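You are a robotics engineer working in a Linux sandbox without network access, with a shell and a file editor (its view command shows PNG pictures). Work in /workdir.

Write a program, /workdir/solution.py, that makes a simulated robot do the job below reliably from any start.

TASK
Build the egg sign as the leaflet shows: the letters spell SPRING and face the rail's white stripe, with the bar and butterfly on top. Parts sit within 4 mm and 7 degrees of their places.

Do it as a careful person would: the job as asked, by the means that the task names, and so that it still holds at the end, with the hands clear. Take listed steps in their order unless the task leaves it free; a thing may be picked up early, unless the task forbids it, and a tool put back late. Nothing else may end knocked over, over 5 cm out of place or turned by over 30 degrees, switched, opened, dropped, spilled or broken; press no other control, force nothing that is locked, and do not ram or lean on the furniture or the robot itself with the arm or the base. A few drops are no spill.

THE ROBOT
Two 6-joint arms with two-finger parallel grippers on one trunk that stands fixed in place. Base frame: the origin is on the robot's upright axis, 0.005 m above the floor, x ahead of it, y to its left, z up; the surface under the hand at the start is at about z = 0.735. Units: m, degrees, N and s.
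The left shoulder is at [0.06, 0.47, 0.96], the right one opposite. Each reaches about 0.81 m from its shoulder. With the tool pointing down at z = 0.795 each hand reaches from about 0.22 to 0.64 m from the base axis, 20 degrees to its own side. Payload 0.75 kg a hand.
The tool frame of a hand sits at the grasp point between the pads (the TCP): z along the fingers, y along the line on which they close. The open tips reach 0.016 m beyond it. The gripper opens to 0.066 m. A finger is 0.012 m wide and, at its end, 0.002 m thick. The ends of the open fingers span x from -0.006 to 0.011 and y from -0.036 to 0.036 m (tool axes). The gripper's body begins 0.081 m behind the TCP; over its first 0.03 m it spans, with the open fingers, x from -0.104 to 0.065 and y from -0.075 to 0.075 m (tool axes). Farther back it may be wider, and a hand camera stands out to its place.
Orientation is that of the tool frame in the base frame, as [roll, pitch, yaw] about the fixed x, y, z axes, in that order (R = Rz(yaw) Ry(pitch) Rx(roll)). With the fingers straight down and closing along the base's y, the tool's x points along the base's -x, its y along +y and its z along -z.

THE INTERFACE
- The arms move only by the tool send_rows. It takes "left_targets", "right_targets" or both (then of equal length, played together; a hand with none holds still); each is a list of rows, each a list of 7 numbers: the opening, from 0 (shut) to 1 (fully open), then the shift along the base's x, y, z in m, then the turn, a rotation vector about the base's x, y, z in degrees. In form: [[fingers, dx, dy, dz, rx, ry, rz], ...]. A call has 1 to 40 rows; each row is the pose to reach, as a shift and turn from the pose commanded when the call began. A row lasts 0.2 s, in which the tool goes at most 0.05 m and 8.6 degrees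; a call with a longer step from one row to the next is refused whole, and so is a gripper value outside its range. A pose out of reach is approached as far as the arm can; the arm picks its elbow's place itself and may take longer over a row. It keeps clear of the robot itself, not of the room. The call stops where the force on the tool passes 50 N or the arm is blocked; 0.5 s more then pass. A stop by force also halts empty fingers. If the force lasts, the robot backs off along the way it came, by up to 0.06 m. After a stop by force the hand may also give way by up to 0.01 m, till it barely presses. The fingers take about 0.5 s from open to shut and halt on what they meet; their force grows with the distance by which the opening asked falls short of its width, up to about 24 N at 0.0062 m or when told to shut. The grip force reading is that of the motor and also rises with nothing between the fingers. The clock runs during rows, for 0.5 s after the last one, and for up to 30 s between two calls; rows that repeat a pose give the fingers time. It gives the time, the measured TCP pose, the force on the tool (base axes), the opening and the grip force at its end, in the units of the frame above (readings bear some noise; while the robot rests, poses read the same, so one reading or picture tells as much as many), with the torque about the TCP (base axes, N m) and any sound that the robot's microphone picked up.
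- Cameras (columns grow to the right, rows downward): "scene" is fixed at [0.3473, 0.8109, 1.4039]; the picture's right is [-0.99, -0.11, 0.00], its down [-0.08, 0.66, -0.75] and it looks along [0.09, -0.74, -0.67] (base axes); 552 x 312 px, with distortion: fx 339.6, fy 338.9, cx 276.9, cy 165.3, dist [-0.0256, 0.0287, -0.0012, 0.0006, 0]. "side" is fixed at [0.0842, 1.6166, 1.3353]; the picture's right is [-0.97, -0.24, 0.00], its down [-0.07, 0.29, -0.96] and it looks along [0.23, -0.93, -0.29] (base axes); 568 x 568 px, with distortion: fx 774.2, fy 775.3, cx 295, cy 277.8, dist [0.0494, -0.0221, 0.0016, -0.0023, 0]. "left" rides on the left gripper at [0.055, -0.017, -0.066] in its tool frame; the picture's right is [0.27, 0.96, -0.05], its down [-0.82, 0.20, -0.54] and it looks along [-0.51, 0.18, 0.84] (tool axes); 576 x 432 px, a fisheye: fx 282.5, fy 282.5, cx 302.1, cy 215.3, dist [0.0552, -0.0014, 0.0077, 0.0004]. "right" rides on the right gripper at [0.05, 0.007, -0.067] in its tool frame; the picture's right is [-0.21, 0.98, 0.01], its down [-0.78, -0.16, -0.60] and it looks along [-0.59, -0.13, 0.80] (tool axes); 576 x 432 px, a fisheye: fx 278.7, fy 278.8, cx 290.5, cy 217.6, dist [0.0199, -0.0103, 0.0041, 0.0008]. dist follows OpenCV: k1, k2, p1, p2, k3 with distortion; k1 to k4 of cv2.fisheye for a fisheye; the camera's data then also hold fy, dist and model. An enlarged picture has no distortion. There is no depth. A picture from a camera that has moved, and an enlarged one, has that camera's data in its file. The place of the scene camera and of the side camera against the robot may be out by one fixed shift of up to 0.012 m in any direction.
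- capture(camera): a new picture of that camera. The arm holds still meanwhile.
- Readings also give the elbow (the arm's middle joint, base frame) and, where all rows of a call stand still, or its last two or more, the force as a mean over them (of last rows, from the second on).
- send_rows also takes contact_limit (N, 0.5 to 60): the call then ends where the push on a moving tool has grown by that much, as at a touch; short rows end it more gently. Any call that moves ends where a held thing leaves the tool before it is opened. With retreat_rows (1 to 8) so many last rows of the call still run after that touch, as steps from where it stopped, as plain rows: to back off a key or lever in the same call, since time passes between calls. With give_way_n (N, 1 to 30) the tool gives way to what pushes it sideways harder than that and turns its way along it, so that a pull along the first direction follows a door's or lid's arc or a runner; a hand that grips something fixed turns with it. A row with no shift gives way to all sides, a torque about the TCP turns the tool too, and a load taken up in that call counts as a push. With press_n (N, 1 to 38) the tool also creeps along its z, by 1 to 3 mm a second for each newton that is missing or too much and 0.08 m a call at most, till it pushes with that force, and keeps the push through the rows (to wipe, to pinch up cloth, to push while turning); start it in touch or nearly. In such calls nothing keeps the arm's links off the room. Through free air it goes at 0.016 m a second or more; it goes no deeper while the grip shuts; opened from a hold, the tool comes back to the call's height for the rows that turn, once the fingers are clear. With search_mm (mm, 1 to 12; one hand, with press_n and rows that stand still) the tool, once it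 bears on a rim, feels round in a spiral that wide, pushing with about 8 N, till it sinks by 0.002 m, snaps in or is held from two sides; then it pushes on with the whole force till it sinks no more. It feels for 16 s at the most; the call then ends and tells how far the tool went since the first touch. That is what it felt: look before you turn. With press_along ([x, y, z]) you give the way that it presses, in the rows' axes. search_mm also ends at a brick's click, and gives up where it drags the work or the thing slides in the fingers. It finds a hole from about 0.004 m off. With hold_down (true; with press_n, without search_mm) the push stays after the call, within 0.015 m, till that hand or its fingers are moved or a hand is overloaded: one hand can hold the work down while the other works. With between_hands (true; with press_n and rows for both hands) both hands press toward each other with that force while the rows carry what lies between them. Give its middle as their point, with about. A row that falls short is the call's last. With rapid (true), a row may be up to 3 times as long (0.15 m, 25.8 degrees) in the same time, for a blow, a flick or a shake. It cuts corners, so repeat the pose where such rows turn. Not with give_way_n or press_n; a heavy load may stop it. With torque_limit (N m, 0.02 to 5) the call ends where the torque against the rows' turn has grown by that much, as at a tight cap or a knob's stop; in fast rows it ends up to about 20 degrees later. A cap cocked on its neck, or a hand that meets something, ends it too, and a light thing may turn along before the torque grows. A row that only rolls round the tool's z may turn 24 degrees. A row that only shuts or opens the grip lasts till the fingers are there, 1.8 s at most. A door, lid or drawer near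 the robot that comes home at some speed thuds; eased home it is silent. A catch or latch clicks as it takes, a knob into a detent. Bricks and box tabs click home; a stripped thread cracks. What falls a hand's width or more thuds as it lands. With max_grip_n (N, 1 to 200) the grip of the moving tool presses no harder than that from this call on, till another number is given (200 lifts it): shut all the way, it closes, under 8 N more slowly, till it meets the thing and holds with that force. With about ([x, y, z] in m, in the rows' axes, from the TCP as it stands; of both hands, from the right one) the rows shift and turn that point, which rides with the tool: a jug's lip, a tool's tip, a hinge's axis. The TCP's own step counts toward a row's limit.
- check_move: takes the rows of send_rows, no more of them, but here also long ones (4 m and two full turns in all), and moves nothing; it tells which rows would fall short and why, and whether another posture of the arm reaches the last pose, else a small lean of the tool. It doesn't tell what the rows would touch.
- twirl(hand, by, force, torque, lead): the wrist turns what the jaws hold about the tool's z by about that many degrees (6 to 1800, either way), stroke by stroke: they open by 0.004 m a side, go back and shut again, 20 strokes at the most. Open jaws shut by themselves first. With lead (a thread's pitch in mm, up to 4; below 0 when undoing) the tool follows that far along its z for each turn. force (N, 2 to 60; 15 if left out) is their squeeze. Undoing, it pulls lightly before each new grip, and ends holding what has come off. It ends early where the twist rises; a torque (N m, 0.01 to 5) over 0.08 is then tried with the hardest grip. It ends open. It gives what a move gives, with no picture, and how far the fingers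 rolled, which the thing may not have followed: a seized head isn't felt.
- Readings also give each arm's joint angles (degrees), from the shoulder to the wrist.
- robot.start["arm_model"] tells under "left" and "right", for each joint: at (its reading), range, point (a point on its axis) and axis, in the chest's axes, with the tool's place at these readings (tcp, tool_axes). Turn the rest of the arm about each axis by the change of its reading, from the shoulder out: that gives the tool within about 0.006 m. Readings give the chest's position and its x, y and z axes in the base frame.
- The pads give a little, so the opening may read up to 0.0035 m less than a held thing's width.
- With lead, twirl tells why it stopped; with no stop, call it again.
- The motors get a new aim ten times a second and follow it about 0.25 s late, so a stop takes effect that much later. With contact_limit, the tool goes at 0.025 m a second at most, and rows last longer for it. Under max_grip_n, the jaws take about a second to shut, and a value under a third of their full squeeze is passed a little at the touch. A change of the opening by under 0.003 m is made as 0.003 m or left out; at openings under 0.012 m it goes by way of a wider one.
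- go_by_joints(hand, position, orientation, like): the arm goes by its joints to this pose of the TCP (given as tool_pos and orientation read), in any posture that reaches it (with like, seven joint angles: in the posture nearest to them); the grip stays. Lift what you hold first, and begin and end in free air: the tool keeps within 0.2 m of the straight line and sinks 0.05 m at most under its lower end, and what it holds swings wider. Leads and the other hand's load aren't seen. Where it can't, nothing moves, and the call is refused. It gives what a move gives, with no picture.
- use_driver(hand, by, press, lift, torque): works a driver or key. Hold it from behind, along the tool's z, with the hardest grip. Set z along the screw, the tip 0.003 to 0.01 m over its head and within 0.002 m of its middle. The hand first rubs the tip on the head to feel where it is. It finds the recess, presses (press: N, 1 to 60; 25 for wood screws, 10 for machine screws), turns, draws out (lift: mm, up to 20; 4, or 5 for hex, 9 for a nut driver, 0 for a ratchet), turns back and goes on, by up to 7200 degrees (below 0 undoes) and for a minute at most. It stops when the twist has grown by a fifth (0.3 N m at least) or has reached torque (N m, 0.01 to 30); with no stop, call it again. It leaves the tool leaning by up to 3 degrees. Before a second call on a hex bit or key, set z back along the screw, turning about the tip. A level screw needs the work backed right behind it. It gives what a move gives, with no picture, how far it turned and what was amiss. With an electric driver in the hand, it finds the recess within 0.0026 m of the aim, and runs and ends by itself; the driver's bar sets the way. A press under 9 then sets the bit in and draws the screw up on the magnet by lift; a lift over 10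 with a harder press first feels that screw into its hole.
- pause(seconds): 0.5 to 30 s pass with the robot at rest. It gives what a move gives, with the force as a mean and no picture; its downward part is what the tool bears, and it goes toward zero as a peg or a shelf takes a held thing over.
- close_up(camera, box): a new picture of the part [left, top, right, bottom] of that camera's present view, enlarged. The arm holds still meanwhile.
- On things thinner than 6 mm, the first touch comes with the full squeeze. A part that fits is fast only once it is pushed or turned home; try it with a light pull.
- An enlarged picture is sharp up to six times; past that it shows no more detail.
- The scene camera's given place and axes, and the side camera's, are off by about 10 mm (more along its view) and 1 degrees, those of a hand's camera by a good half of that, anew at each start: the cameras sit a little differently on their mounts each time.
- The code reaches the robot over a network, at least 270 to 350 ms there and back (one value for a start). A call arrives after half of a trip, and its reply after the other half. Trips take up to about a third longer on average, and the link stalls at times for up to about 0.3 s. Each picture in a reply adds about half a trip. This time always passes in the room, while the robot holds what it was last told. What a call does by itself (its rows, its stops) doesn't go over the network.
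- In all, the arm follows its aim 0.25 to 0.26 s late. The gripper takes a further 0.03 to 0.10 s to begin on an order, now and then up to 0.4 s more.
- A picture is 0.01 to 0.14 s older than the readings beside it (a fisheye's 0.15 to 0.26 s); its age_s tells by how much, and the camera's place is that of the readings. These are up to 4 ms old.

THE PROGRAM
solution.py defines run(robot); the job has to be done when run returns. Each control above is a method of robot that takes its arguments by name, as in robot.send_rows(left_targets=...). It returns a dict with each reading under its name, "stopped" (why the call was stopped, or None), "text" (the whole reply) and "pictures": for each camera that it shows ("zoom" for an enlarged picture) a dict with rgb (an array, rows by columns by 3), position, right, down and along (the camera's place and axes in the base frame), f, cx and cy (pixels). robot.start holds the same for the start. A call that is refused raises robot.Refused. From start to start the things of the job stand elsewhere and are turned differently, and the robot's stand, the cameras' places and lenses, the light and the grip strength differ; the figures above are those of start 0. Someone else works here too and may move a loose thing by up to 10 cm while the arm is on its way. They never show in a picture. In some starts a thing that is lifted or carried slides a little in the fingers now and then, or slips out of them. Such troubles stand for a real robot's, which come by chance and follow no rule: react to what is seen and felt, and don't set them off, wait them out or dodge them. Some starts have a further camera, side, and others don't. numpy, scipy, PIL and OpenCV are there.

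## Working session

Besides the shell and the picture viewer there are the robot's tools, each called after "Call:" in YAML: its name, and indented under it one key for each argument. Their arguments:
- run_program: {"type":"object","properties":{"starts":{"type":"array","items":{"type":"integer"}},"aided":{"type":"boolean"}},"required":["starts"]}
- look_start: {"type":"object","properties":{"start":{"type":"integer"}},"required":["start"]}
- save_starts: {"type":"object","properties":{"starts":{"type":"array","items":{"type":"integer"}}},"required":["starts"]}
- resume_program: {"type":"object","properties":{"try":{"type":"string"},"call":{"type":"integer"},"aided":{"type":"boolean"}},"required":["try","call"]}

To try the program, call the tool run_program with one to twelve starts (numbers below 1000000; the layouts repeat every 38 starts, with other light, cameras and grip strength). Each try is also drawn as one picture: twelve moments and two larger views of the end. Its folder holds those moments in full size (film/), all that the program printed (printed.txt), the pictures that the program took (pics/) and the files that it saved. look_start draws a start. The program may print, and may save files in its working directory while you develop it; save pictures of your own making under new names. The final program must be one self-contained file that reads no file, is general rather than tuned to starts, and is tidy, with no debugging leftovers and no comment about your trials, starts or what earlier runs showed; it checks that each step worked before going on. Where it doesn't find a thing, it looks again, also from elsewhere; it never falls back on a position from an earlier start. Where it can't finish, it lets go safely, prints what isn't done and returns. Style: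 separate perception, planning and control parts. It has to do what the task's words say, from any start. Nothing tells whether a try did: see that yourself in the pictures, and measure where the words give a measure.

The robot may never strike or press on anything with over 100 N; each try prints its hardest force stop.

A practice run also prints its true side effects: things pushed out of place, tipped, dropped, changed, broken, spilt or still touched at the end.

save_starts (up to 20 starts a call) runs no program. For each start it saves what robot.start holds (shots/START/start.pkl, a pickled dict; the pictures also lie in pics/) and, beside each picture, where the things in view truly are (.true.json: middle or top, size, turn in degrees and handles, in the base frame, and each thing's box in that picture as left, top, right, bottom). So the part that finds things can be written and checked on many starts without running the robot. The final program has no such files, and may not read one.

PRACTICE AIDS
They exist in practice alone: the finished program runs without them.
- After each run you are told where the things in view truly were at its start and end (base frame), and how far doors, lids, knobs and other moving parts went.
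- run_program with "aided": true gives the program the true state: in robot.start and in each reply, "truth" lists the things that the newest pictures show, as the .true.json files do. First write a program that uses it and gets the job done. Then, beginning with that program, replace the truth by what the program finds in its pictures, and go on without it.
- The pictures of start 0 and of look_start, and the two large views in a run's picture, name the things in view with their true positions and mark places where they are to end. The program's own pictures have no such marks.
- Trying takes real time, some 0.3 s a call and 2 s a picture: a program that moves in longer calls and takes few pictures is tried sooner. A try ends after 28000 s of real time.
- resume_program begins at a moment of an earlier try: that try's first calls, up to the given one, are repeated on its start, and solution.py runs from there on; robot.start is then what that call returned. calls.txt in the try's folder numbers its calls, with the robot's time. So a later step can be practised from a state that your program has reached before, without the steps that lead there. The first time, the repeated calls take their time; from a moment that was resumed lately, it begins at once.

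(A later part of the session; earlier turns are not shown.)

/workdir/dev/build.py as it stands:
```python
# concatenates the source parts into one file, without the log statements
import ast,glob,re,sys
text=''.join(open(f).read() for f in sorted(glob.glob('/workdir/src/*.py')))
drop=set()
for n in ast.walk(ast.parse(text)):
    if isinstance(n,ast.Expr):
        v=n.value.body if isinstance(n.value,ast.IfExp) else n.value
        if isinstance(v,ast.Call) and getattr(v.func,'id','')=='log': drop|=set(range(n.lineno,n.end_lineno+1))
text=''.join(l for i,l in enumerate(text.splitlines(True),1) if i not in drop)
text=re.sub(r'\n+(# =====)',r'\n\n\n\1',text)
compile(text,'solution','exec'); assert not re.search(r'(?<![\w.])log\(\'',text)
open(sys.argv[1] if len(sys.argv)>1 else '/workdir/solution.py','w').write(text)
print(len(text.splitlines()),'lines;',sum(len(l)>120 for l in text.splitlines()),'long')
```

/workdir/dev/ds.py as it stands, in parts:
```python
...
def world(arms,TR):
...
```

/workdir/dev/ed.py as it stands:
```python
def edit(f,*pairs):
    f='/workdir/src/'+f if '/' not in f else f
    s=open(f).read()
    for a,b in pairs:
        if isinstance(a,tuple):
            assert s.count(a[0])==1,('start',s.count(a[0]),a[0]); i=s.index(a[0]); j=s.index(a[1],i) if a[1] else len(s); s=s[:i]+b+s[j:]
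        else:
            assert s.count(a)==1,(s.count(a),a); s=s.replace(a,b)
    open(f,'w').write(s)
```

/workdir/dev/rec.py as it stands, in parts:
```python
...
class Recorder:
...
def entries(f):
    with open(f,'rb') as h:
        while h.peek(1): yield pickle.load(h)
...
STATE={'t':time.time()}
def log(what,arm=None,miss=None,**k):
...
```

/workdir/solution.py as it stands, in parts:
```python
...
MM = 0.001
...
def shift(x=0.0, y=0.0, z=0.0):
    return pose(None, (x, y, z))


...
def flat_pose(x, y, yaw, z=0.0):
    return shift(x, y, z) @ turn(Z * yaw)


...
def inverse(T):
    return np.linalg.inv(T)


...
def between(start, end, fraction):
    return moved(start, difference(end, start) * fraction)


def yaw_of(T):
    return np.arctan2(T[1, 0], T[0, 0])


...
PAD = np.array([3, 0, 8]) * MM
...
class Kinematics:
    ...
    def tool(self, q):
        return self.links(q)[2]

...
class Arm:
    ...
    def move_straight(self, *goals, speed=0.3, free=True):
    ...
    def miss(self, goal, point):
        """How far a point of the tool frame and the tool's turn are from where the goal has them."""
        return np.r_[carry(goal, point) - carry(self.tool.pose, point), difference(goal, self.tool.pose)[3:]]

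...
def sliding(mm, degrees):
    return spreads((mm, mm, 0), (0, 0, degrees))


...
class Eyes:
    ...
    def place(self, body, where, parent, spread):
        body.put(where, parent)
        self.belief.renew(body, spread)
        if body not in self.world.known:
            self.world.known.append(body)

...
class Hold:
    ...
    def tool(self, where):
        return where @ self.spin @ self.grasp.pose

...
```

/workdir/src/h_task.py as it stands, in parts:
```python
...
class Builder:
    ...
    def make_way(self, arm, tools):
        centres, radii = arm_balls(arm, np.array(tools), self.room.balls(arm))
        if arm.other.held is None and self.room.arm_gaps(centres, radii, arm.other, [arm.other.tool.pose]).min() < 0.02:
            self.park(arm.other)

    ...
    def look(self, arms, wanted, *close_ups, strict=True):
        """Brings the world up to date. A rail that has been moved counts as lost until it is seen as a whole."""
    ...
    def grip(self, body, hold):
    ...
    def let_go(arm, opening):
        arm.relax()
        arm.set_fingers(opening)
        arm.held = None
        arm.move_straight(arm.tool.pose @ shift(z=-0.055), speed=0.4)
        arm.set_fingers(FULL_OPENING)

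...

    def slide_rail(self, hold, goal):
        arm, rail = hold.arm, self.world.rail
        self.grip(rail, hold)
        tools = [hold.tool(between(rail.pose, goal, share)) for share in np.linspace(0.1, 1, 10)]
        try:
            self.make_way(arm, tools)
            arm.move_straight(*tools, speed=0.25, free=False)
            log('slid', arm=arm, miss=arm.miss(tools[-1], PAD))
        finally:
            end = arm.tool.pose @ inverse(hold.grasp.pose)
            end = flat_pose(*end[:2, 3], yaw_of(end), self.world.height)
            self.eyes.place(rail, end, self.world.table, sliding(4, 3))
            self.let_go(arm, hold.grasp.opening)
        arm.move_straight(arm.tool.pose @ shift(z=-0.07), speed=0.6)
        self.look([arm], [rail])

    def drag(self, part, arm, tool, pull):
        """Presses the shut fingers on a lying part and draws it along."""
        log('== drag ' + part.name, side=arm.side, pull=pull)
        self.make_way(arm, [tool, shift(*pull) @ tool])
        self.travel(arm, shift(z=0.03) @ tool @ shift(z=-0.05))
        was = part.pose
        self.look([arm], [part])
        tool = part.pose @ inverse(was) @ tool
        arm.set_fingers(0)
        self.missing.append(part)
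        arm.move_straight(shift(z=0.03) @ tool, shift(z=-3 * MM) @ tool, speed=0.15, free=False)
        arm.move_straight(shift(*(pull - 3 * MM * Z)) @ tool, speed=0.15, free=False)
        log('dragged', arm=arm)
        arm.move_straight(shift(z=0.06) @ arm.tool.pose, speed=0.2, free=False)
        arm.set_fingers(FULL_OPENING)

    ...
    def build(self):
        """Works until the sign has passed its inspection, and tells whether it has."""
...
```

View /workdir/dev/m.png

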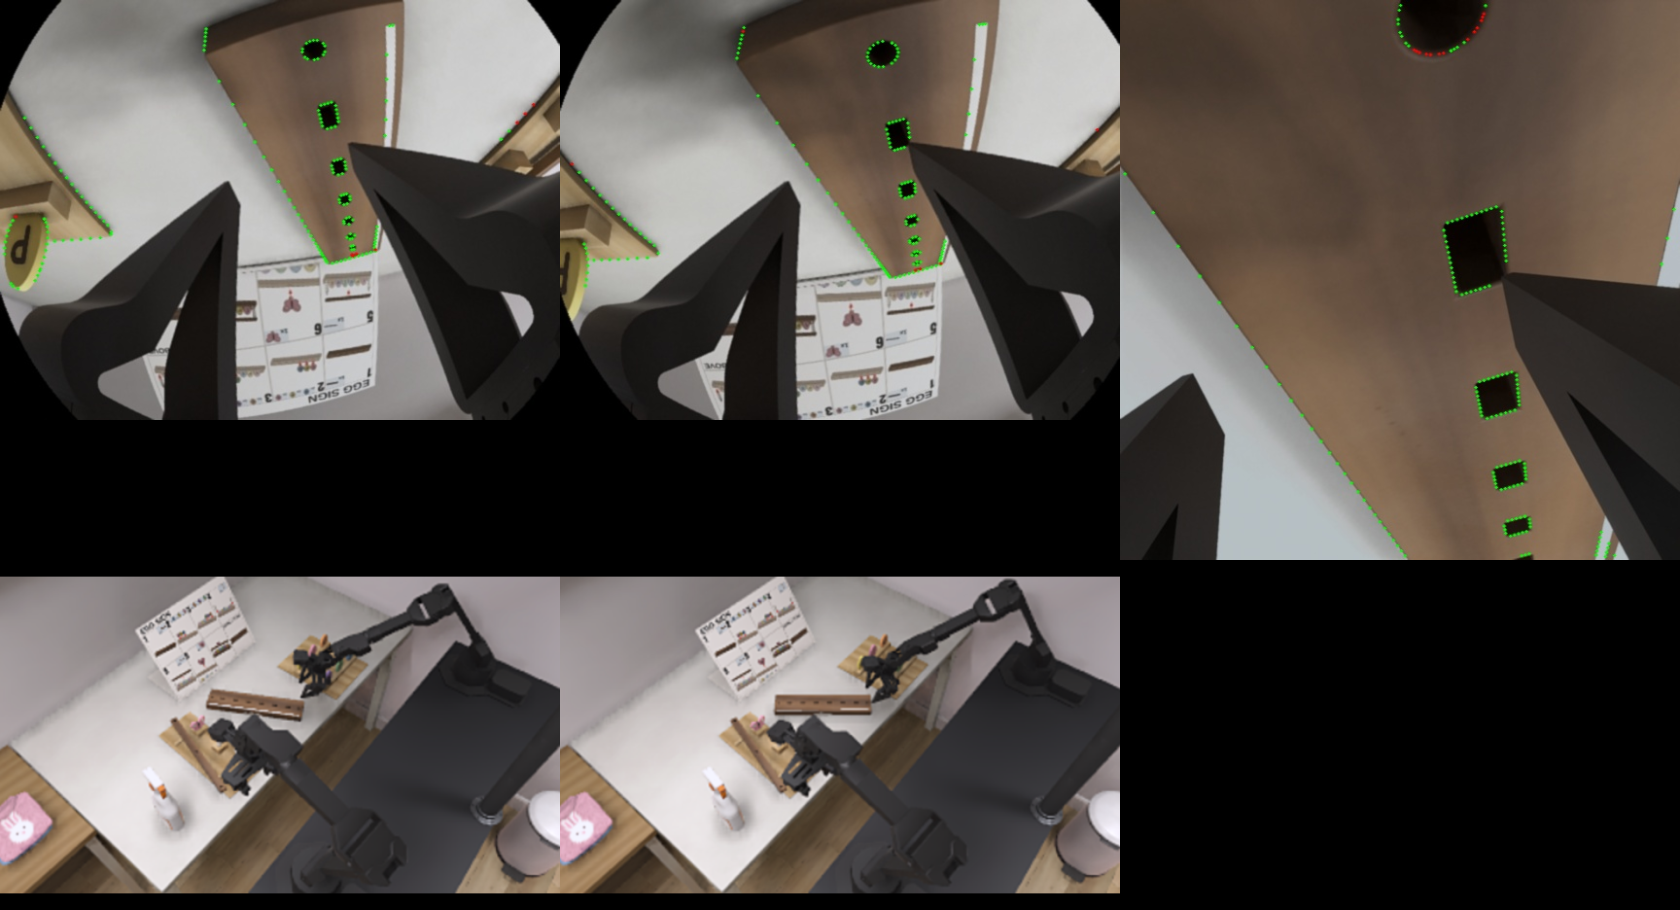

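```bash
cd /workdir/dev && export OMP_NUM_THREADS=1; grep -h " slid " ../runs/03[13]*/log.txt | cut -c1-80; python - <<'E'
from ed import edit
edit('h_task.py',(("    def slide_rail(","    def drag("),'''    def slide_rail(self, hold, goal):
        """Slides the rail in strokes, bearing lightly on it so that the fingertip doesn't ride up out of its slot."""
        arm, rail = hold.arm, self.world.rail
        self.grip(rail, hold)
        tools = np.array([hold.tool(between(rail.pose, goal, share)) for share in np.linspace(0.1, 1, 10)])
        self.missing.append(rail)
        try:
            self.make_way(arm, tools)
            bearing = 4 * MM
            for stroke in np.split(tools, (1, 4)):
                arm.move_straight(*(shift(z=-bearing) @ stroke), speed=0.25, free=False)
                bearing += np.clip(-arm.miss(stroke[-1], PAD)[2], -2 * MM, 6 * MM)
                log('slid', arm=arm, miss=arm.miss(stroke[-1], PAD))
        finally:
            end = arm.tool.pose @ inverse(hold.grasp.pose)
            end = flat_pose(*end[:2, 3], yaw_of(end), self.world.height)
            self.eyes.place(rail, end, self.world.table, sliding(4, 3))
            self.let_go(arm, max(hold.grasp.opening, arm.opening + 4 * MM))
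        self.missing.remove(rail)
        arm.move_straight(arm.tool.pose @ shift(z=-0.07), speed=0.6)
        self.look([arm], [rail])

'''))
E
cat > main5.py <<'E'
import sys; sys.path.insert(0,'/workdir/dev')
from rec import *
def run(robot):
    r=Recorder(robot); STATE['r']=r; STATE['most']=8; b=Builder(r)
    def stop(*a): raise KeyboardInterrupt
    Builder.take=stop
    try: b.build()
    except KeyboardInterrupt: pass
E
cp main5.py ../solution.py
```

```text
#56 slid -3.9,1.1,-1.1/-0.4,0.3,0.9 op33.1 F3,3,-2
#60 slid -11.9,3.9,-0.3/-0.3,0.5,1.2 op33.8 F5,2,-1
#51 slid 0.1,-0.9,0.3/-0.3,-0.0,-0.1 op30.9 F2,-2,-3
#106 slid -6.8,7.3,1.6/0.3,-0.3,1.5 op36.7 F-3,-7,0
#167 slid 2.9,3.2,0.3/-0.2,0.0,1.5 op35.8 F4,-7,-3
#54 slid -7.9,-5.8,0.6/-0.1,0.1,-1.0 op32.8 F4,-2,-1
#66 slid -1.5,-3.0,1.9/-0.3,-0.4,-0.7 op30.9 F-2,4,1
#55 slid -3.7,-1.7,0.2/-0.2,0.3,0.1 op33.5 F3,-2,-0
#55 slid -5.6,-2.6,0.6/-0.1,0.0,-0.6 op31.4 F1,-2,-3
#55 slid -4.3,-1.5,-0.8/0.0,0.1,-0.6 op31.2 F4,-4,-0
#52 slid -1.0,-0.1,1.0/0.0,-0.1,-0.8 op36.1 F4,-3,-4
#53 slid -6.1,-5.9,1.7/-0.5,0.1,-0.6 op33.8 F-1,4,2
#52 slid -10.4,-6.1,-0.5/0.1,0.0,-1.2 op31.0 F4,-3,-0
#132 slid -11.2,7.5,-3.2/-0.8,-0.0,2.9 op40.2 F5,3,-0
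#159 slid -3.3,-4.5,0.9/-0.6,-0.1,-0.6 op34.5 F5,-2,-4
#55 slid -5.2,1.6,-1.4/-0.4,0.2,1.0 op33.0 F5,4,-1
#54 slid -7.3,2.9,0.2/-0.4,-0.1,1.9 op35.6 F5,3,-3
#54 slid -3.3,5.8,2.7/0.6,-0.2,0.4 op31.3 F-3,-7,1
#53 slid -16.4,-12.9,0.5/-0.4,0.3,-2.5 op35.2 F5,-1,-4
#73 slid 2.1,-3.2,1.6/-0.3,-0.2,0.9 op36.0 F2,6,-2
#55 slid -9.0,10.5,0.7/0.5,0.1,1.8 op34.7 F-2,-5,1
#71 slid -3.6,5.6,1.1/0.4,-0.2,0.4 op34.0 F-3,-6,4
#54 slid -4.3,-0.1,-2.0/-0.3,-0.2,1.1 op37.7 F-3,-2,2
#56 slid -0.4,-2.4,3.4/0.2,-0.2,-0.6 op33.4 F3,-3,-2
#56 slid -6.2,-4.2,1.0/0.1,0.3,-1.0 op34.0 F5,-3,-3
#75 slid -2.6,-0.7,-0.3/0.3,-0.2,-2.7 op34.4 F-2,2,2
#53 slid -6.9,-6.8,1.5/-0.2,0.1,-0.8 op35.9 F-2,5,3
#52 slid -4.1,-4.3,3.2/-0.5,0.0,-0.5 op32.7 F4,-4,-3
```

Call:
run_program:
  starts: [212,211,217,220,222,192,250,288]
  aided: true

```text
start 212: the program ran to its end; ended at 384 s after 156 calls; force stops 0; side effects: none; picture: runs/034_start212/film.png
truly, at the start (base frame, m): slotted sign rail middle [0.637, 0.085, 0.756], turned -156.0 degrees; top bar middle [0.628, 0.358, 0.766], turned 164.0 degrees; wooden butterfly middle [0.692, 0.282, 0.794], turned -93.0 degrees; beaded spindle middle [0.495, 0.294, 0.82], turned -16.0 degrees; beaded spindle middle [0.588, 0.288, 0.82], turned -98.0 degrees; letter egg middle [0.596, -0.253, 0.79], turned 91.0 degrees; letter egg middle [0.595, -0.176, 0.79], turned -89.0 degrees; letter egg middle [0.473, -0.331, 0.79], turned 91.0 degrees; letter egg middle [0.472, -0.255, 0.79], turned -89.0 degrees; letter egg middle [0.47, -0.178, 0.79], turned -89.0 degrees; letter egg middle [0.597, -0.329, 0.79], turned -89.0 degrees; spray bottle middle [0.529, 0.568, 0.877], turned -11.0 degrees; letter board middle [0.544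, -0.254, 0.755], turned -89.0 degrees
truly, at the end (base frame, m): slotted sign rail middle [0.483, 0.038, 0.756], turned -113.0 degrees; top bar middle [0.628, 0.358, 0.766], turned 164.0 degrees; wooden butterfly middle [0.692, 0.282, 0.794], turned -93.0 degrees; beaded spindle middle [0.495, 0.294, 0.82], turned -16.0 degrees; beaded spindle middle [0.588, 0.288, 0.82], turned -98.0 degrees; letter egg middle [0.596, -0.253, 0.79], turned 91.0 degrees; letter egg middle [0.595, -0.176, 0.79], turned -89.0 degrees; letter egg middle [0.473, -0.331, 0.79], turned 91.0 degrees; letter egg middle [0.472, -0.255, 0.79], turned -89.0 degrees; letter egg middle [0.47, -0.178, 0.79], turned -89.0 degrees; letter egg middle [0.597, -0.329, 0.79], turned -89.0 degrees; letter board middle [0.544, -0.254, 0.755], turned -89.0 degrees; spindle board middle [0.611, 0.324, 0.758], turned -93.0 degrees
Setback: the right arm was stopped: stopped in row 8 (right hand): the held thing left the tool; the commanded pose is now the measured one.
Setback: the right arm was stopped: stopped in row 9 (right hand): the held thing left the tool; the commanded pose is now the measured one.
Setback: the right arm was stopped: stopped in row 7 (right hand): the held thing left the tool; the commanded pose is now the measured one.
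Setback: lost sight of the rail.

start 211: the program ran to its end; ended at 153 s after 59 calls; force stops 0; side effects: none; picture: runs/034_start211/film.png
truly, at the start (base frame, m): slotted sign rail middle [0.553, 0.151, 0.751], turned 179.0 degrees; top bar middle [0.498, 0.373, 0.758], turned 26.0 degrees; wooden butterfly middle [0.612, 0.304, 0.789], turned 97.0 degrees; beaded spindle middle [0.411, 0.279, 0.817], turned -143.0 degrees; beaded spindle middle [0.506, 0.291, 0.817], turned -47.0 degrees; letter egg middle [0.609, -0.355, 0.785], turned -86.0 degrees; letter egg middle [0.603, -0.276, 0.785], turned 94.0 degrees; letter egg middle [0.598, -0.197, 0.785], turned -86.0 degrees; letter egg middle [0.47, -0.206, 0.785], turned -86.0 degrees; letter egg middle [0.481, -0.364, 0.785], turned -86.0 degrees; letter egg middle [0.476, -0.285, 0.785], turned 94.0 degrees; spray bottle middle [0.506, 0.633, 0.872], turned -114.0 degrees; letter board middle [0.55, -0.28, 0.75], turned -86.0 degrees
truly, at the end (base frame, m): slotted sign rail middle [0.438, 0.033, 0.751], turned -96.0 degrees; top bar middle [0.498, 0.373, 0.758], turned 26.0 degrees; wooden butterfly middle [0.612, 0.304, 0.789], turned 97.0 degrees; beaded spindle middle [0.411, 0.279, 0.817], turned -143.0 degrees; beaded spindle middle [0.506, 0.291, 0.817], turned -47.0 degrees; letter egg middle [0.609, -0.355, 0.785], turned -86.0 degrees; letter egg middle [0.603, -0.276, 0.785], turned 94.0 degrees; letter egg middle [0.598, -0.197, 0.785], turned -86.0 degrees; letter egg middle [0.47, -0.206, 0.785], turned -86.0 degrees; letter egg middle [0.481, -0.364, 0.785], turned -86.0 degrees; letter egg middle [0.476, -0.285, 0.785], turned 94.0 degrees;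 letter board middle [0.55, -0.28, 0.75], turned -86.0 degrees; spindle board middle [0.523, 0.331, 0.753], turned -83.0 degrees

start 217: the program ran to its end; ended at 166 s after 63 calls; force stops 0; side effects: none; picture: runs/034_start217/film.png
truly, at the start (base frame, m): slotted sign rail middle [0.574, 0.075, 0.756], turned -32.0 degrees; top bar middle [0.544, 0.439, 0.765], turned 12.0 degrees; wooden butterfly middle [0.642, 0.369, 0.791], turned 100.0 degrees; beaded spindle middle [0.458, 0.337, 0.816], turned -132.0 degrees; beaded spindle middle [0.545, 0.352, 0.816], turned -159.0 degrees; letter egg middle [0.489, -0.271, 0.788], turned 112.0 degrees; letter egg middle [0.517, -0.338, 0.788], turned 112.0 degrees; letter egg middle [0.571, -0.159, 0.788], turned -68.0 degrees; letter egg middle [0.462, -0.204, 0.788], turned 114.0 degrees; letter egg middle [0.626, -0.294, 0.788], turned 112.0 degrees; letter egg middle [0.599, -0.227, 0.788], turned 112.0 degrees; letter board middle [0.553, -0.245, 0.755], turned -68.0 degrees
truly, at the end (base frame, m): slotted sign rail middle [0.423, 0.023, 0.756], turned -79.0 degrees; top bar middle [0.544, 0.439, 0.765], turned 12.0 degrees; wooden butterfly middle [0.642, 0.369, 0.791], turned 100.0 degrees; beaded spindle middle [0.458, 0.337, 0.816], turned -132.0 degrees; beaded spindle middle [0.545, 0.352, 0.816], turned -159.0 degrees; letter egg middle [0.489, -0.271, 0.788], turned 112.0 degrees; letter egg middle [0.517, -0.338, 0.788], turned 112.0 degrees; letter egg middle [0.571, -0.159, 0.788], turned -68.0 degrees; letter egg middle [0.462, -0.204, 0.788], turned 114.0 degrees; letter egg middle [0.626, -0.294, 0.788], turned 112.0 degrees; letter egg middle [0.599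, -0.227, 0.788], turned 112.0 degrees; letter board middle [0.553, -0.245, 0.755], turned -68.0 degrees; spindle board middle [0.559, 0.39, 0.758], turned -80.0 degrees

start 220: the program ran to its end; ended at 166 s after 63 calls; force stops 0; side effects: none; picture: runs/034_start220/film.png
truly, at the start (base frame, m): slotted sign rail middle [0.51, 0.038, 0.754], turned -175.0 degrees; top bar middle [0.481, 0.381, 0.762], turned -12.0 degrees; wooden butterfly middle [0.604, 0.268, 0.793], turned 86.0 degrees; beaded spindle middle [0.399, 0.28, 0.821], turned -72.0 degrees; beaded spindle middle [0.496, 0.274, 0.821], turned 3.0 degrees; letter egg middle [0.522, -0.316, 0.789], turned 90.0 degrees; letter egg middle [0.395, -0.401, 0.789], turned 92.0 degrees; letter egg middle [0.39, -0.241, 0.789], turned 92.0 degrees; letter egg middle [0.519, -0.236, 0.789], turned -88.0 degrees; letter egg middle [0.525, -0.396, 0.789], turned -88.0 degrees; letter egg middle [0.393, -0.321, 0.789], turned 92.0 degrees; spindle board middle [0.52, 0.31, 0.757], turned -94.0 degrees; letter board middle [0.468, -0.318, 0.753], turned -88.0 degrees
truly, at the end (base frame, m): slotted sign rail middle [0.384, 0.0, 0.754], turned -93.0 degrees; top bar middle [0.481, 0.381, 0.762], turned -12.0 degrees; wooden butterfly middle [0.604, 0.268, 0.793], turned 86.0 degrees; beaded spindle middle [0.399, 0.28, 0.821], turned -72.0 degrees; beaded spindle middle [0.496, 0.274, 0.821], turned 3.0 degrees; letter egg middle [0.522, -0.316, 0.789], turned 90.0 degrees; letter egg middle [0.395, -0.401, 0.789], turned 92.0 degrees; letter egg middle [0.39, -0.241, 0.789], turned 92.0 degrees; letter egg middle [0.519, -0.236, 0.789], turned -88.0 degrees; letter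 egg middle [0.525, -0.396, 0.789], turned -88.0 degrees; letter egg middle [0.393, -0.321, 0.789], turned 92.0 degrees; letter board middle [0.468, -0.318, 0.753], turned -88.0 degrees

start 222: the program ran to its end; ended at 206 s after 82 calls; force stops 0; side effects: none; picture: runs/034_start222/film.png
truly, at the start (base frame, m): slotted sign rail middle [0.513, 0.079, 0.762], turned 141.0 degrees; top bar middle [0.577, 0.448, 0.769], turned 138.0 degrees; wooden butterfly middle [0.591, 0.357, 0.798], turned 87.0 degrees; beaded spindle middle [0.402, 0.367, 0.823], turned 29.0 degrees; beaded spindle middle [0.492, 0.362, 0.823], turned -9.0 degrees; letter egg middle [0.418, -0.247, 0.794], turned 70.0 degrees; letter egg middle [0.505, -0.357, 0.794], turned -110.0 degrees; letter egg middle [0.53, -0.288, 0.794], turned 70.0 degrees; letter egg middle [0.393, -0.316, 0.794], turned -110.0 degrees; letter egg middle [0.556, -0.219, 0.794], turned 74.0 degrees; letter egg middle [0.444, -0.178, 0.794], turned 70.0 degrees; letter board middle [0.484, -0.271, 0.761], turned -110.0 degrees; spindle board middle [0.513, 0.396, 0.764], turned -93.0 degrees
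truly, at the end (base frame, m): slotted sign rail middle [0.358, 0.063, 0.762], turned 82.0 degrees; top bar middle [0.577, 0.448, 0.769], turned 138.0 degrees; wooden butterfly middle [0.591, 0.357, 0.798], turned 87.0 degrees; beaded spindle middle [0.402, 0.367, 0.823], turned 29.0 degrees; beaded spindle middle [0.492, 0.362, 0.823], turned -9.0 degrees; letter egg middle [0.418, -0.247, 0.794], turned 70.0 degrees; letter egg middle [0.505, -0.357, 0.794], turned -110.0 degrees; letter egg middle [0.53, -0.288, 0.794], turned 70.0 degrees; letter egg middle [0.393, -0.316, 0.794], turned -110.0 degrees; letter egg middle [0.556, -0.219, 0.794], turned 74.0 degrees; letter egg middle [0.444, -0.178, 0.794], turned 70.0 degrees; letter board middle [0.484, -0.271, 0.761], turned -110.0 degrees; spray bottle middle [0.65, -0.51, 0.884], turned 42.0 degrees; spindle board middle [0.513, 0.396, 0.764], turned -93.0 degrees; egg sign leaflet middle [0.817, 0.062, 0.881], turned -93.0 degrees

start 192: the program ran to its end; ended at 174 s after 71 calls; force stops 0; side effects: none; picture: runs/034_start192/film.png
truly, at the start (base frame, m): slotted sign rail middle [0.52, -0.008, 0.751], turned -105.0 degrees; top bar middle [0.414, 0.37, 0.757], turned 15.0 degrees; wooden butterfly middle [0.522, 0.254, 0.788], turned 85.0 degrees; beaded spindle middle [0.329, 0.271, 0.814], turned -125.0 degrees; beaded spindle middle [0.421, 0.263, 0.814], turned -58.0 degrees; letter egg middle [0.378, -0.424, 0.784], turned -79.0 degrees; letter egg middle [0.363, -0.35, 0.784], turned 101.0 degrees; letter egg middle [0.498, -0.401, 0.784], turned 101.0 degrees; letter egg middle [0.469, -0.253, 0.784], turned -79.0 degrees; letter egg middle [0.483,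 -0.327, 0.784], turned 104.0 degrees; letter egg middle [0.349, -0.277, 0.784], turned 97.0 degrees; spindle board middle [0.444, 0.296, 0.754], turned -95.0 degrees; letter board middle [0.433, -0.337, 0.751], turned -79.0 degrees
truly, at the end (base frame, m): slotted sign rail middle [0.355, -0.017, 0.751], turned -108.0 degrees; top bar middle [0.414, 0.37, 0.757], turned 15.0 degrees; wooden butterfly middle [0.522, 0.254, 0.788], turned 85.0 degrees; beaded spindle middle [0.329, 0.271, 0.814], turned -125.0 degrees; beaded spindle middle [0.421, 0.263, 0.814], turned -58.0 degrees; letter egg middle [0.378, -0.424, 0.784], turned -79.0 degrees; letter egg middle [0.363, -0.35, 0.784], turned 101.0 degrees; letter egg middle [0.498, -0.401, 0.784], turned 101.0 degrees; letter egg middle [0.469, -0.253, 0.784], turned -79.0 degrees; letter egg middle [0.483, -0.327, 0.784], turned 104.0 degrees; letter egg middle [0.349, -0.277, 0.784], turned 97.0 degrees; letter board middle [0.433, -0.337, 0.751], turned -79.0 degrees; spindle board middle [0.444, 0.296, 0.754], turned -95.0 degrees

start 250: the program ran to its end; ended at 244 s after 98 calls; force stops 0; side effects: none; picture: runs/034_start250/film.png
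truly, at the start (base frame, m): slotted sign rail middle [0.637, 0.085, 0.756], turned -156.0 degrees; top bar middle [0.628, 0.358, 0.766], turned 164.0 degrees; wooden butterfly middle [0.692, 0.282, 0.794], turned -93.0 degrees; beaded spindle middle [0.495, 0.294, 0.82], turned -16.0 degrees; beaded spindle middle [0.588, 0.288, 0.82], turned -98.0 degrees; letter egg middle [0.596, -0.253, 0.79], turned 91.0 degrees; letter egg middle [0.595, -0.176, 0.79], turned -89.0 degrees; letter egg middle [0.473, -0.331, 0.79], turned 91.0 degrees; letter egg middle [0.472, -0.255, 0.79], turned -89.0 degrees; letter egg middle [0.47, -0.178, 0.79], turned -89.0 degrees; letter egg middle [0.597, -0.329, 0.79], turned -89.0 degrees; letter board middle [0.544, -0.254, 0.755], turned -89.0 degrees; spray bottle middle [0.522, 0.566, 0.877], turned -26.0 degrees
truly, at the end (base frame, m): slotted sign rail middle [0.455, 0.065, 0.756], turned -93.0 degrees; top bar middle [0.628, 0.358, 0.766], turned 164.0 degrees; wooden butterfly middle [0.692, 0.282, 0.794], turned -93.0 degrees; beaded spindle middle [0.495, 0.294, 0.82], turned -16.0 degrees; beaded spindle middle [0.588, 0.288, 0.82], turned -98.0 degrees; letter egg middle [0.596, -0.253, 0.79], turned 91.0 degrees; letter egg middle [0.595, -0.176, 0.79], turned -89.0 degrees; letter egg middle [0.473, -0.331, 0.79], turned 91.0 degrees; letter egg middle [0.472, -0.255, 0.79], turned -89.0 degrees; letter egg middle [0.47, -0.178, 0.79], turned -89.0 degrees; letter egg middle [0.597, -0.329, 0.79], turned -89.0 degrees; letter board middle [0.544, -0.254, 0.755], turned -89.0 degrees; spindle board middle [0.611, 0.324, 0.758], turned -93.0 degrees

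start 288: the program ran to its end; ended at 193 s after 81 calls; force stops 0; side effects: none; picture: runs/034_start288/film.png
truly, at the start (base frame, m): slotted sign rail middle [0.637, 0.085, 0.756], turned -156.0 degrees; top bar middle [0.628, 0.358, 0.766], turned 164.0 degrees; wooden butterfly middle [0.692, 0.282, 0.794], turned -93.0 degrees; beaded spindle middle [0.495, 0.294, 0.82], turned -16.0 degrees; beaded spindle middle [0.588, 0.288, 0.82], turned -98.0 degrees; letter egg middle [0.596, -0.253, 0.79], turned 91.0 degrees; letter egg middle [0.595, -0.176, 0.79], turned -89.0 degrees; letter egg middle [0.473, -0.331, 0.79], turned 91.0 degrees; letter egg middle [0.472, -0.255, 0.79], turned -89.0 degrees; letter egg middle [0.47, -0.178, 0.79], turned -89.0 degrees; letter egg middle [0.597, -0.329, 0.79], turned -89.0 degrees; spray bottle middle [0.529, 0.568, 0.877], turned -11.0 degrees; letter board middle [0.544, -0.254, 0.755], turned -89.0 degrees
truly, at the end (base frame, m): slotted sign rail middle [0.451, 0.064, 0.756], turned -99.0 degrees; top bar middle [0.628, 0.358, 0.766], turned 164.0 degrees; wooden butterfly middle [0.692, 0.282, 0.794], turned -93.0 degrees; beaded spindle middle [0.495, 0.294, 0.82], turned -16.0 degrees; beaded spindle middle [0.588, 0.288, 0.82], turned -98.0 degrees; letter egg middle [0.596, -0.253, 0.79], turned 91.0 degrees; letter egg middle [0.595, -0.176, 0.79], turned -89.0 degrees; letter egg middle [0.473, -0.331, 0.79], turned 91.0 degrees; letter egg middle [0.472, -0.255, 0.79], turned -89.0 degrees; letter egg middle [0.47, -0.178, 0.79], turned -89.0 degrees; letter egg middle [0.597, -0.329, 0.79], turned -89.0 degrees; letter board middle [0.544, -0.254, 0.755], turned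 -89.0 degrees; spindle board middle [0.611, 0.324, 0.758], turned -93.0 degrees
```

```bash
cd /workdir && cp dev/sol_032.py solution.py; for s in 212 250 288 192 222; do echo "-- $s"; grep "slid\|TROUBLE\|true:\|shut\|lost" runs/034_start$s/log.txt | cut -c1-95; done; cd dev; python - <<'E'
from rec import *
for run in ('034_start212','034_start250'):
  for e in entries('/workdir/runs/%s/rec.pkl'%run):
    if 49<=e[0]<=54 and e[1]=='send_rows': o=e[3]; print(run,e[0],o['right_opening'],o['right_finger_force'],o['right_tool_pos'],o['right_force'],o['right_moment'])
E
```

```text
-- 212
#40 == slide -160.0,-20.0,0.0/-0.0,-0.0,50.0 side=right
#49 shut op34.5 F-7,-8,3 width=0.03467
#50 slid -5.9,0.8,-1.3/-1.3,0.3,1.1 op34.8 F6,6,-1
#51   (true: slotted sign rail moved [-14.  -9.   0.])
#55 TROUBLE the right arm was stopped: stopped in row 8 (right hand): the held thing left the t
#61 == slide -160.0,-20.0,0.0/0.0,0.0,60.0 side=right
#74 shut op34.5 F-4,-4,6 width=0.03466
#75 slid -4.4,-0.2,-1.6/-1.0,0.3,0.7 op34.8 F6,6,0
#76   (true: slotted sign rail moved [-16. -10.   0.])
#80 TROUBLE the right arm was stopped: stopped in row 9 (right hand): the held thing left the t
#86 == slide -140.0,0.0,0.0/-0.0,-0.0,40.0 side=right
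#97 shut op34.5 F-4,-5,-0 width=0.03465
#98 slid -4.2,-0.7,-0.2/-1.1,0.4,1.1 op34.8 F8,8,1
#99   (true: slotted sign rail moved [-21.  -9.   0.])
#99 slid -10.9,2.2,-5.3/-1.7,0.8,2.7 op36.0 F8,8,3
#104 TROUBLE the right arm was stopped: stopped in row 7 (right hand): the held thing left the 
#110 == slide -100.0,20.0,0.0/-0.0,0.0,30.0 side=right
#122 shut op34.5 F-4,-6,2 width=0.03465
#123 slid -4.5,-1.2,0.2/-1.0,0.7,1.0 op34.8 F6,7,2
#124   (true: slotted sign rail moved [-19.  -6.   0.])
#124 slid -8.8,5.0,0.3/-1.0,0.4,2.3 op35.7 F6,7,2
#125   (true: slotted sign rail moved [-33.   4.   0.])
#125 slid -14.8,9.5,-0.6/-0.8,0.5,2.8 op38.7 F7,4,3
#131 look lost=['rail']
#131 TROUBLE lost sight of the rail
#136 == slide -60.0,20.0,0.0/-0.0,0.0,20.0 side=right
#147 shut op34.5 F-3,-3,0 width=0.03464
#148 slid -4.9,0.2,-0.9/-0.6,0.4,1.4 op34.5 F3,2,3
#149 slid -11.2,3.7,-0.4/-0.7,0.7,2.2 op35.7 F7,4,2
#150   (true: slotted sign rail moved [-18.   3.   0.])
#150 slid -19.6,11.5,0.4/-0.8,0.8,3.1 op37.8 F8,3,1
-- 250
#41 == slide -160.0,-20.0,0.0/-0.0,0.0,50.0 side=right
#50 shut op34.4 F-7,-6,2 width=0.0344
#51   (true: slotted sign rail moved [-12.  -1.   0.])
#51 slid -3.4,-1.2,-1.1/-1.1,0.5,0.6 op34.6 F4,6,1
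#52   (true: slotted sign rail moved [-40. -10.   0.])
#52 slid -7.7,0.7,-1.0/-1.5,0.4,1.8 op34.6 F3,3,0
#53   (true: slotted sign rail moved [-80. -13.   0.])
#53 slid -12.4,2.6,-3.0/-1.4,1.0,2.5 op35.6 F5,3,2
#59 == slide -40.0,0.0,0.0/0.0,-0.0,10.0 side=left
#69 shut op34.4 F-1,2,4 width=0.03439
#70 slid -3.9,-1.2,0.6/0.3,0.6,0.9 op34.4 F6,-3,0
#71 slid -7.7,-5.1,0.9/0.1,0.6,0.1 op34.4 F6,-2,1
#72   (true: slotted sign rail moved [-21.   2.   0.])
#72 slid -10.6,-7.7,1.3/0.3,0.7,-0.3 op34.4 F7,-3,-0
#78 == slide -20.0,0.0,0.0/-0.0,0.0,10.0 side=left
#89 shut op34.4 F-1,0,1 width=0.03441
#90 slid -2.1,-0.1,0.8/-0.0,0.2,1.0 op34.4 F4,-1,1
#91 slid -4.1,-1.7,0.6/-0.0,0.6,0.8 op34.4 F6,-3,-2
#92 slid -4.6,-3.1,0.9/-0.2,0.1,0.2 op34.4 F5,-1,-1
-- 288
#41 == slide -140.0,-20.0,0.0/0.0,0.0,40.0 side=right
#50 shut op34.6 F-2,-1,1 width=0.03468
#51 slid -3.5,1.5,-1.0/-0.5,0.1,1.0 op34.6 F5,5,0
#52   (true: slotted sign rail moved [-40.  -5.   0.])
#52 slid -4.8,0.9,-1.1/-0.8,0.4,1.1 op34.6 F5,5,1
#53   (true: slotted sign rail moved [-81. -11.   0.])
#53 slid -6.0,1.1,-1.8/-0.9,0.2,1.3 op34.6 F4,2,2
#59 == slide -60.0,0.0,0.0/-0.0,-0.0,20.0 side=left
#72 shut op34.6 F-5,4,2 width=0.03465
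#73 slid -4.5,-1.2,0.2/0.2,0.4,0.3 op34.6 F4,-2,1
#74   (true: slotted sign rail moved [-16.   2.   0.])
#74 slid -5.3,-2.2,1.5/0.2,0.4,-0.2 op34.6 F5,-2,-0
#75   (true: slotted sign rail moved [-37.   0.   0.])
#75 slid -4.1,-2.7,2.1/0.2,0.3,0.0 op34.6 F4,-3,-1
-- 192
#48 == slide -180.0,0.0,0.0/0.0,0.0,0.0 side=right
#62 shut op33.8 F-5,-5,2 width=0.03381
#63 slid -8.3,4.3,-0.7/-0.2,0.8,0.7 op33.8 F8,4,2
#64   (true: slotted sign rail moved [-46.  -6.   0.])
#64 slid -15.5,9.8,-0.3/-0.1,0.6,1.7 op33.8 F7,1,1
#65   (true: slotted sign rail moved [-109.    3.    0.])
#65 slid -15.8,5.3,0.9/-0.5,0.6,1.8 op33.8 F6,-0,2
-- 222
#43 == slide -160.0,-20.0,0.0/0.0,-0.0,-40.0 side=left
#54 shut op33.2 F-4,3,3 width=0.03297
#55 slid -9.0,-4.9,0.0/0.6,0.7,-1.4 op33.2 F9,-5,-1
#56   (true: slotted sign rail moved [-44.  -2.   0.])
#56 slid -11.6,-8.6,1.2/0.2,0.7,-1.8 op34.0 F8,-2,-1
#57   (true: slotted sign rail moved [-102.  -19.    0.])
#57 slid -6.8,-3.1,2.1/0.2,0.2,-1.0 op34.0 F5,-3,-1
#63 == slide 0.0,0.0,0.0/-0.0,-0.0,-30.0 side=left
#73 shut op33.2 F0,-1,5 width=0.03298
#74 slid -0.7,-1.6,1.3/0.2,-0.2,-1.7 op33.2 F-5,7,6
#75 slid -3.1,-2.1,1.3/-0.0,-0.3,-2.3 op33.6 F-3,4,2
#76 slid -1.3,-2.5,1.2/-0.1,-0.2,-1.3 op34.0 F2,-2,-1
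034_start212 49 0.0345 28.8 [0.5324, 0.0151, 0.778] [-7.3, -8.0, 3.0] [0.02, -0.06, -0.06]
034_start212 50 0.0348 29.4 [0.5285, 0.0035, 0.7782] [5.7, 6.2, -0.7] [0.08, -0.07, -0.57]
034_start212 51 0.0 22.7 [0.5109, -0.0214, 0.7871] [1.0, 0.5, 0.6] [-0.06, 0.07, 0.01]
034_start212 52 0.0 22.9 [0.5106, -0.0209, 0.787] [1.1, 0.5, -1.6] [-0.06, 0.04, -0.05]
034_start212 53 0.0399 0.1 [0.5108, -0.0206, 0.7873] [0.6, 0.6, -1.1] [-0.06, 0.04, 0.02]
034_start212 54 0.0399 0.1 [0.4932, -0.0343, 0.8476] [2.3, 2.5, -1.2] [0.03, -0.05, -0.02]
034_start250 49 0.039 0.0 [0.5307, 0.0152, 0.7791] [-4.9, -4.1, 1.1] [0.06, -0.04, 0.01]
034_start250 50 0.0344 32.7 [0.5309, 0.0153, 0.779] [-6.6, -5.9, 1.9] [0.04, -0.33, 0.11]
034_start250 51 0.0346 33.0 [0.5247, 0.0059, 0.7791] [4.5, 5.9, 0.8] [0.01, -0.33, -0.53]
034_start250 52 0.0346 32.8 [0.5043, -0.0247, 0.7791] [3.4, 2.8, 0.0] [0.19, -0.11, -0.48]
034_start250 53 0.0356 32.5 [0.4729, -0.063, 0.7807] [4.7, 3.1, 1.7] [0.0, -0.25, -0.64]
034_start250 54 0.0352 33.0 [0.4729, -0.0633, 0.7805] [-1.3, -2.0, 4.3] [-0.1, 0.21, -0.42]
```

```bash
cd /workdir && ls && ls dev src && cmp solution.py dev/sol_032.py && echo same && python dev/build.py /tmp/new.py && diff dev/sol_032.py /tmp/new.py
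```

```text
dev
pics
runs
shots
solution.py
src
start0
dev:
P.json
__pycache__
bench.py
build.py
bundle.py
bv.py
dr.py
ds.py
dv.py
ed.py
ends.py
fin.py
m.png
m0.png
m1.png
main1.py
main2.py
main3.py
main4.py
main5.py
mont.py
mv.py
rec.py
replay.py
rp.py
sol_024.py
sol_032.py
src_024
src_031
t1.py
t10.py
t11.py
t12.py
t13.py
t14.py
t15.py
t16.py
t17.py
t18.py
t19.py
t2.py
t20.py
t21.py
t22.py
t23.py
t24.py
t25.py
t26.py
t27.py
t28.py
t29.py
t3.py
t30.py
t31.py
t32.py
t33.py
t34.py
t35.py
t36.py
t37.py
t4.py
t5.py
t6.py
t7.py
t8.py
t9.py
tab.py
tm.py
top.py
tr.sh
tw.py
unused.py
v1.py
v2.py
v3.py
v4.py
v5.py
v6.py
v7.py
xl.py

src:
a_head.py
b_shapes.py
c_control.py
d_fit.py
e_see.py
f_room.py
g_plan.py
h_task.py
same
2873 lines; 0 long
2639a2640
>         """Slides the rail in strokes, bearing lightly on it so that the fingertip doesn't ride up out of its slot."""
2642c2643,2644
<         tools = [hold.tool(between(rail.pose, goal, share)) for share in np.linspace(0.1, 1, 10)]
---
>         tools = np.array([hold.tool(between(rail.pose, goal, share)) for share in np.linspace(0.1, 1, 10)])
>         self.missing.append(rail)
2645c2647,2650
<             arm.move_straight(*tools, speed=0.25, free=False)
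---
>             bearing = 4 * MM
>             for stroke in np.split(tools, (1, 4)):
>                 arm.move_straight(*(shift(z=-bearing) @ stroke), speed=0.25, free=False)
>                 bearing += np.clip(-arm.miss(stroke[-1], PAD)[2], -2 * MM, 6 * MM)
2650c2655,2656
<             self.let_go(arm, hold.grasp.opening)
---
>             self.let_go(arm, max(hold.grasp.opening, arm.opening + 4 * MM))
>         self.missing.remove(rail)
```

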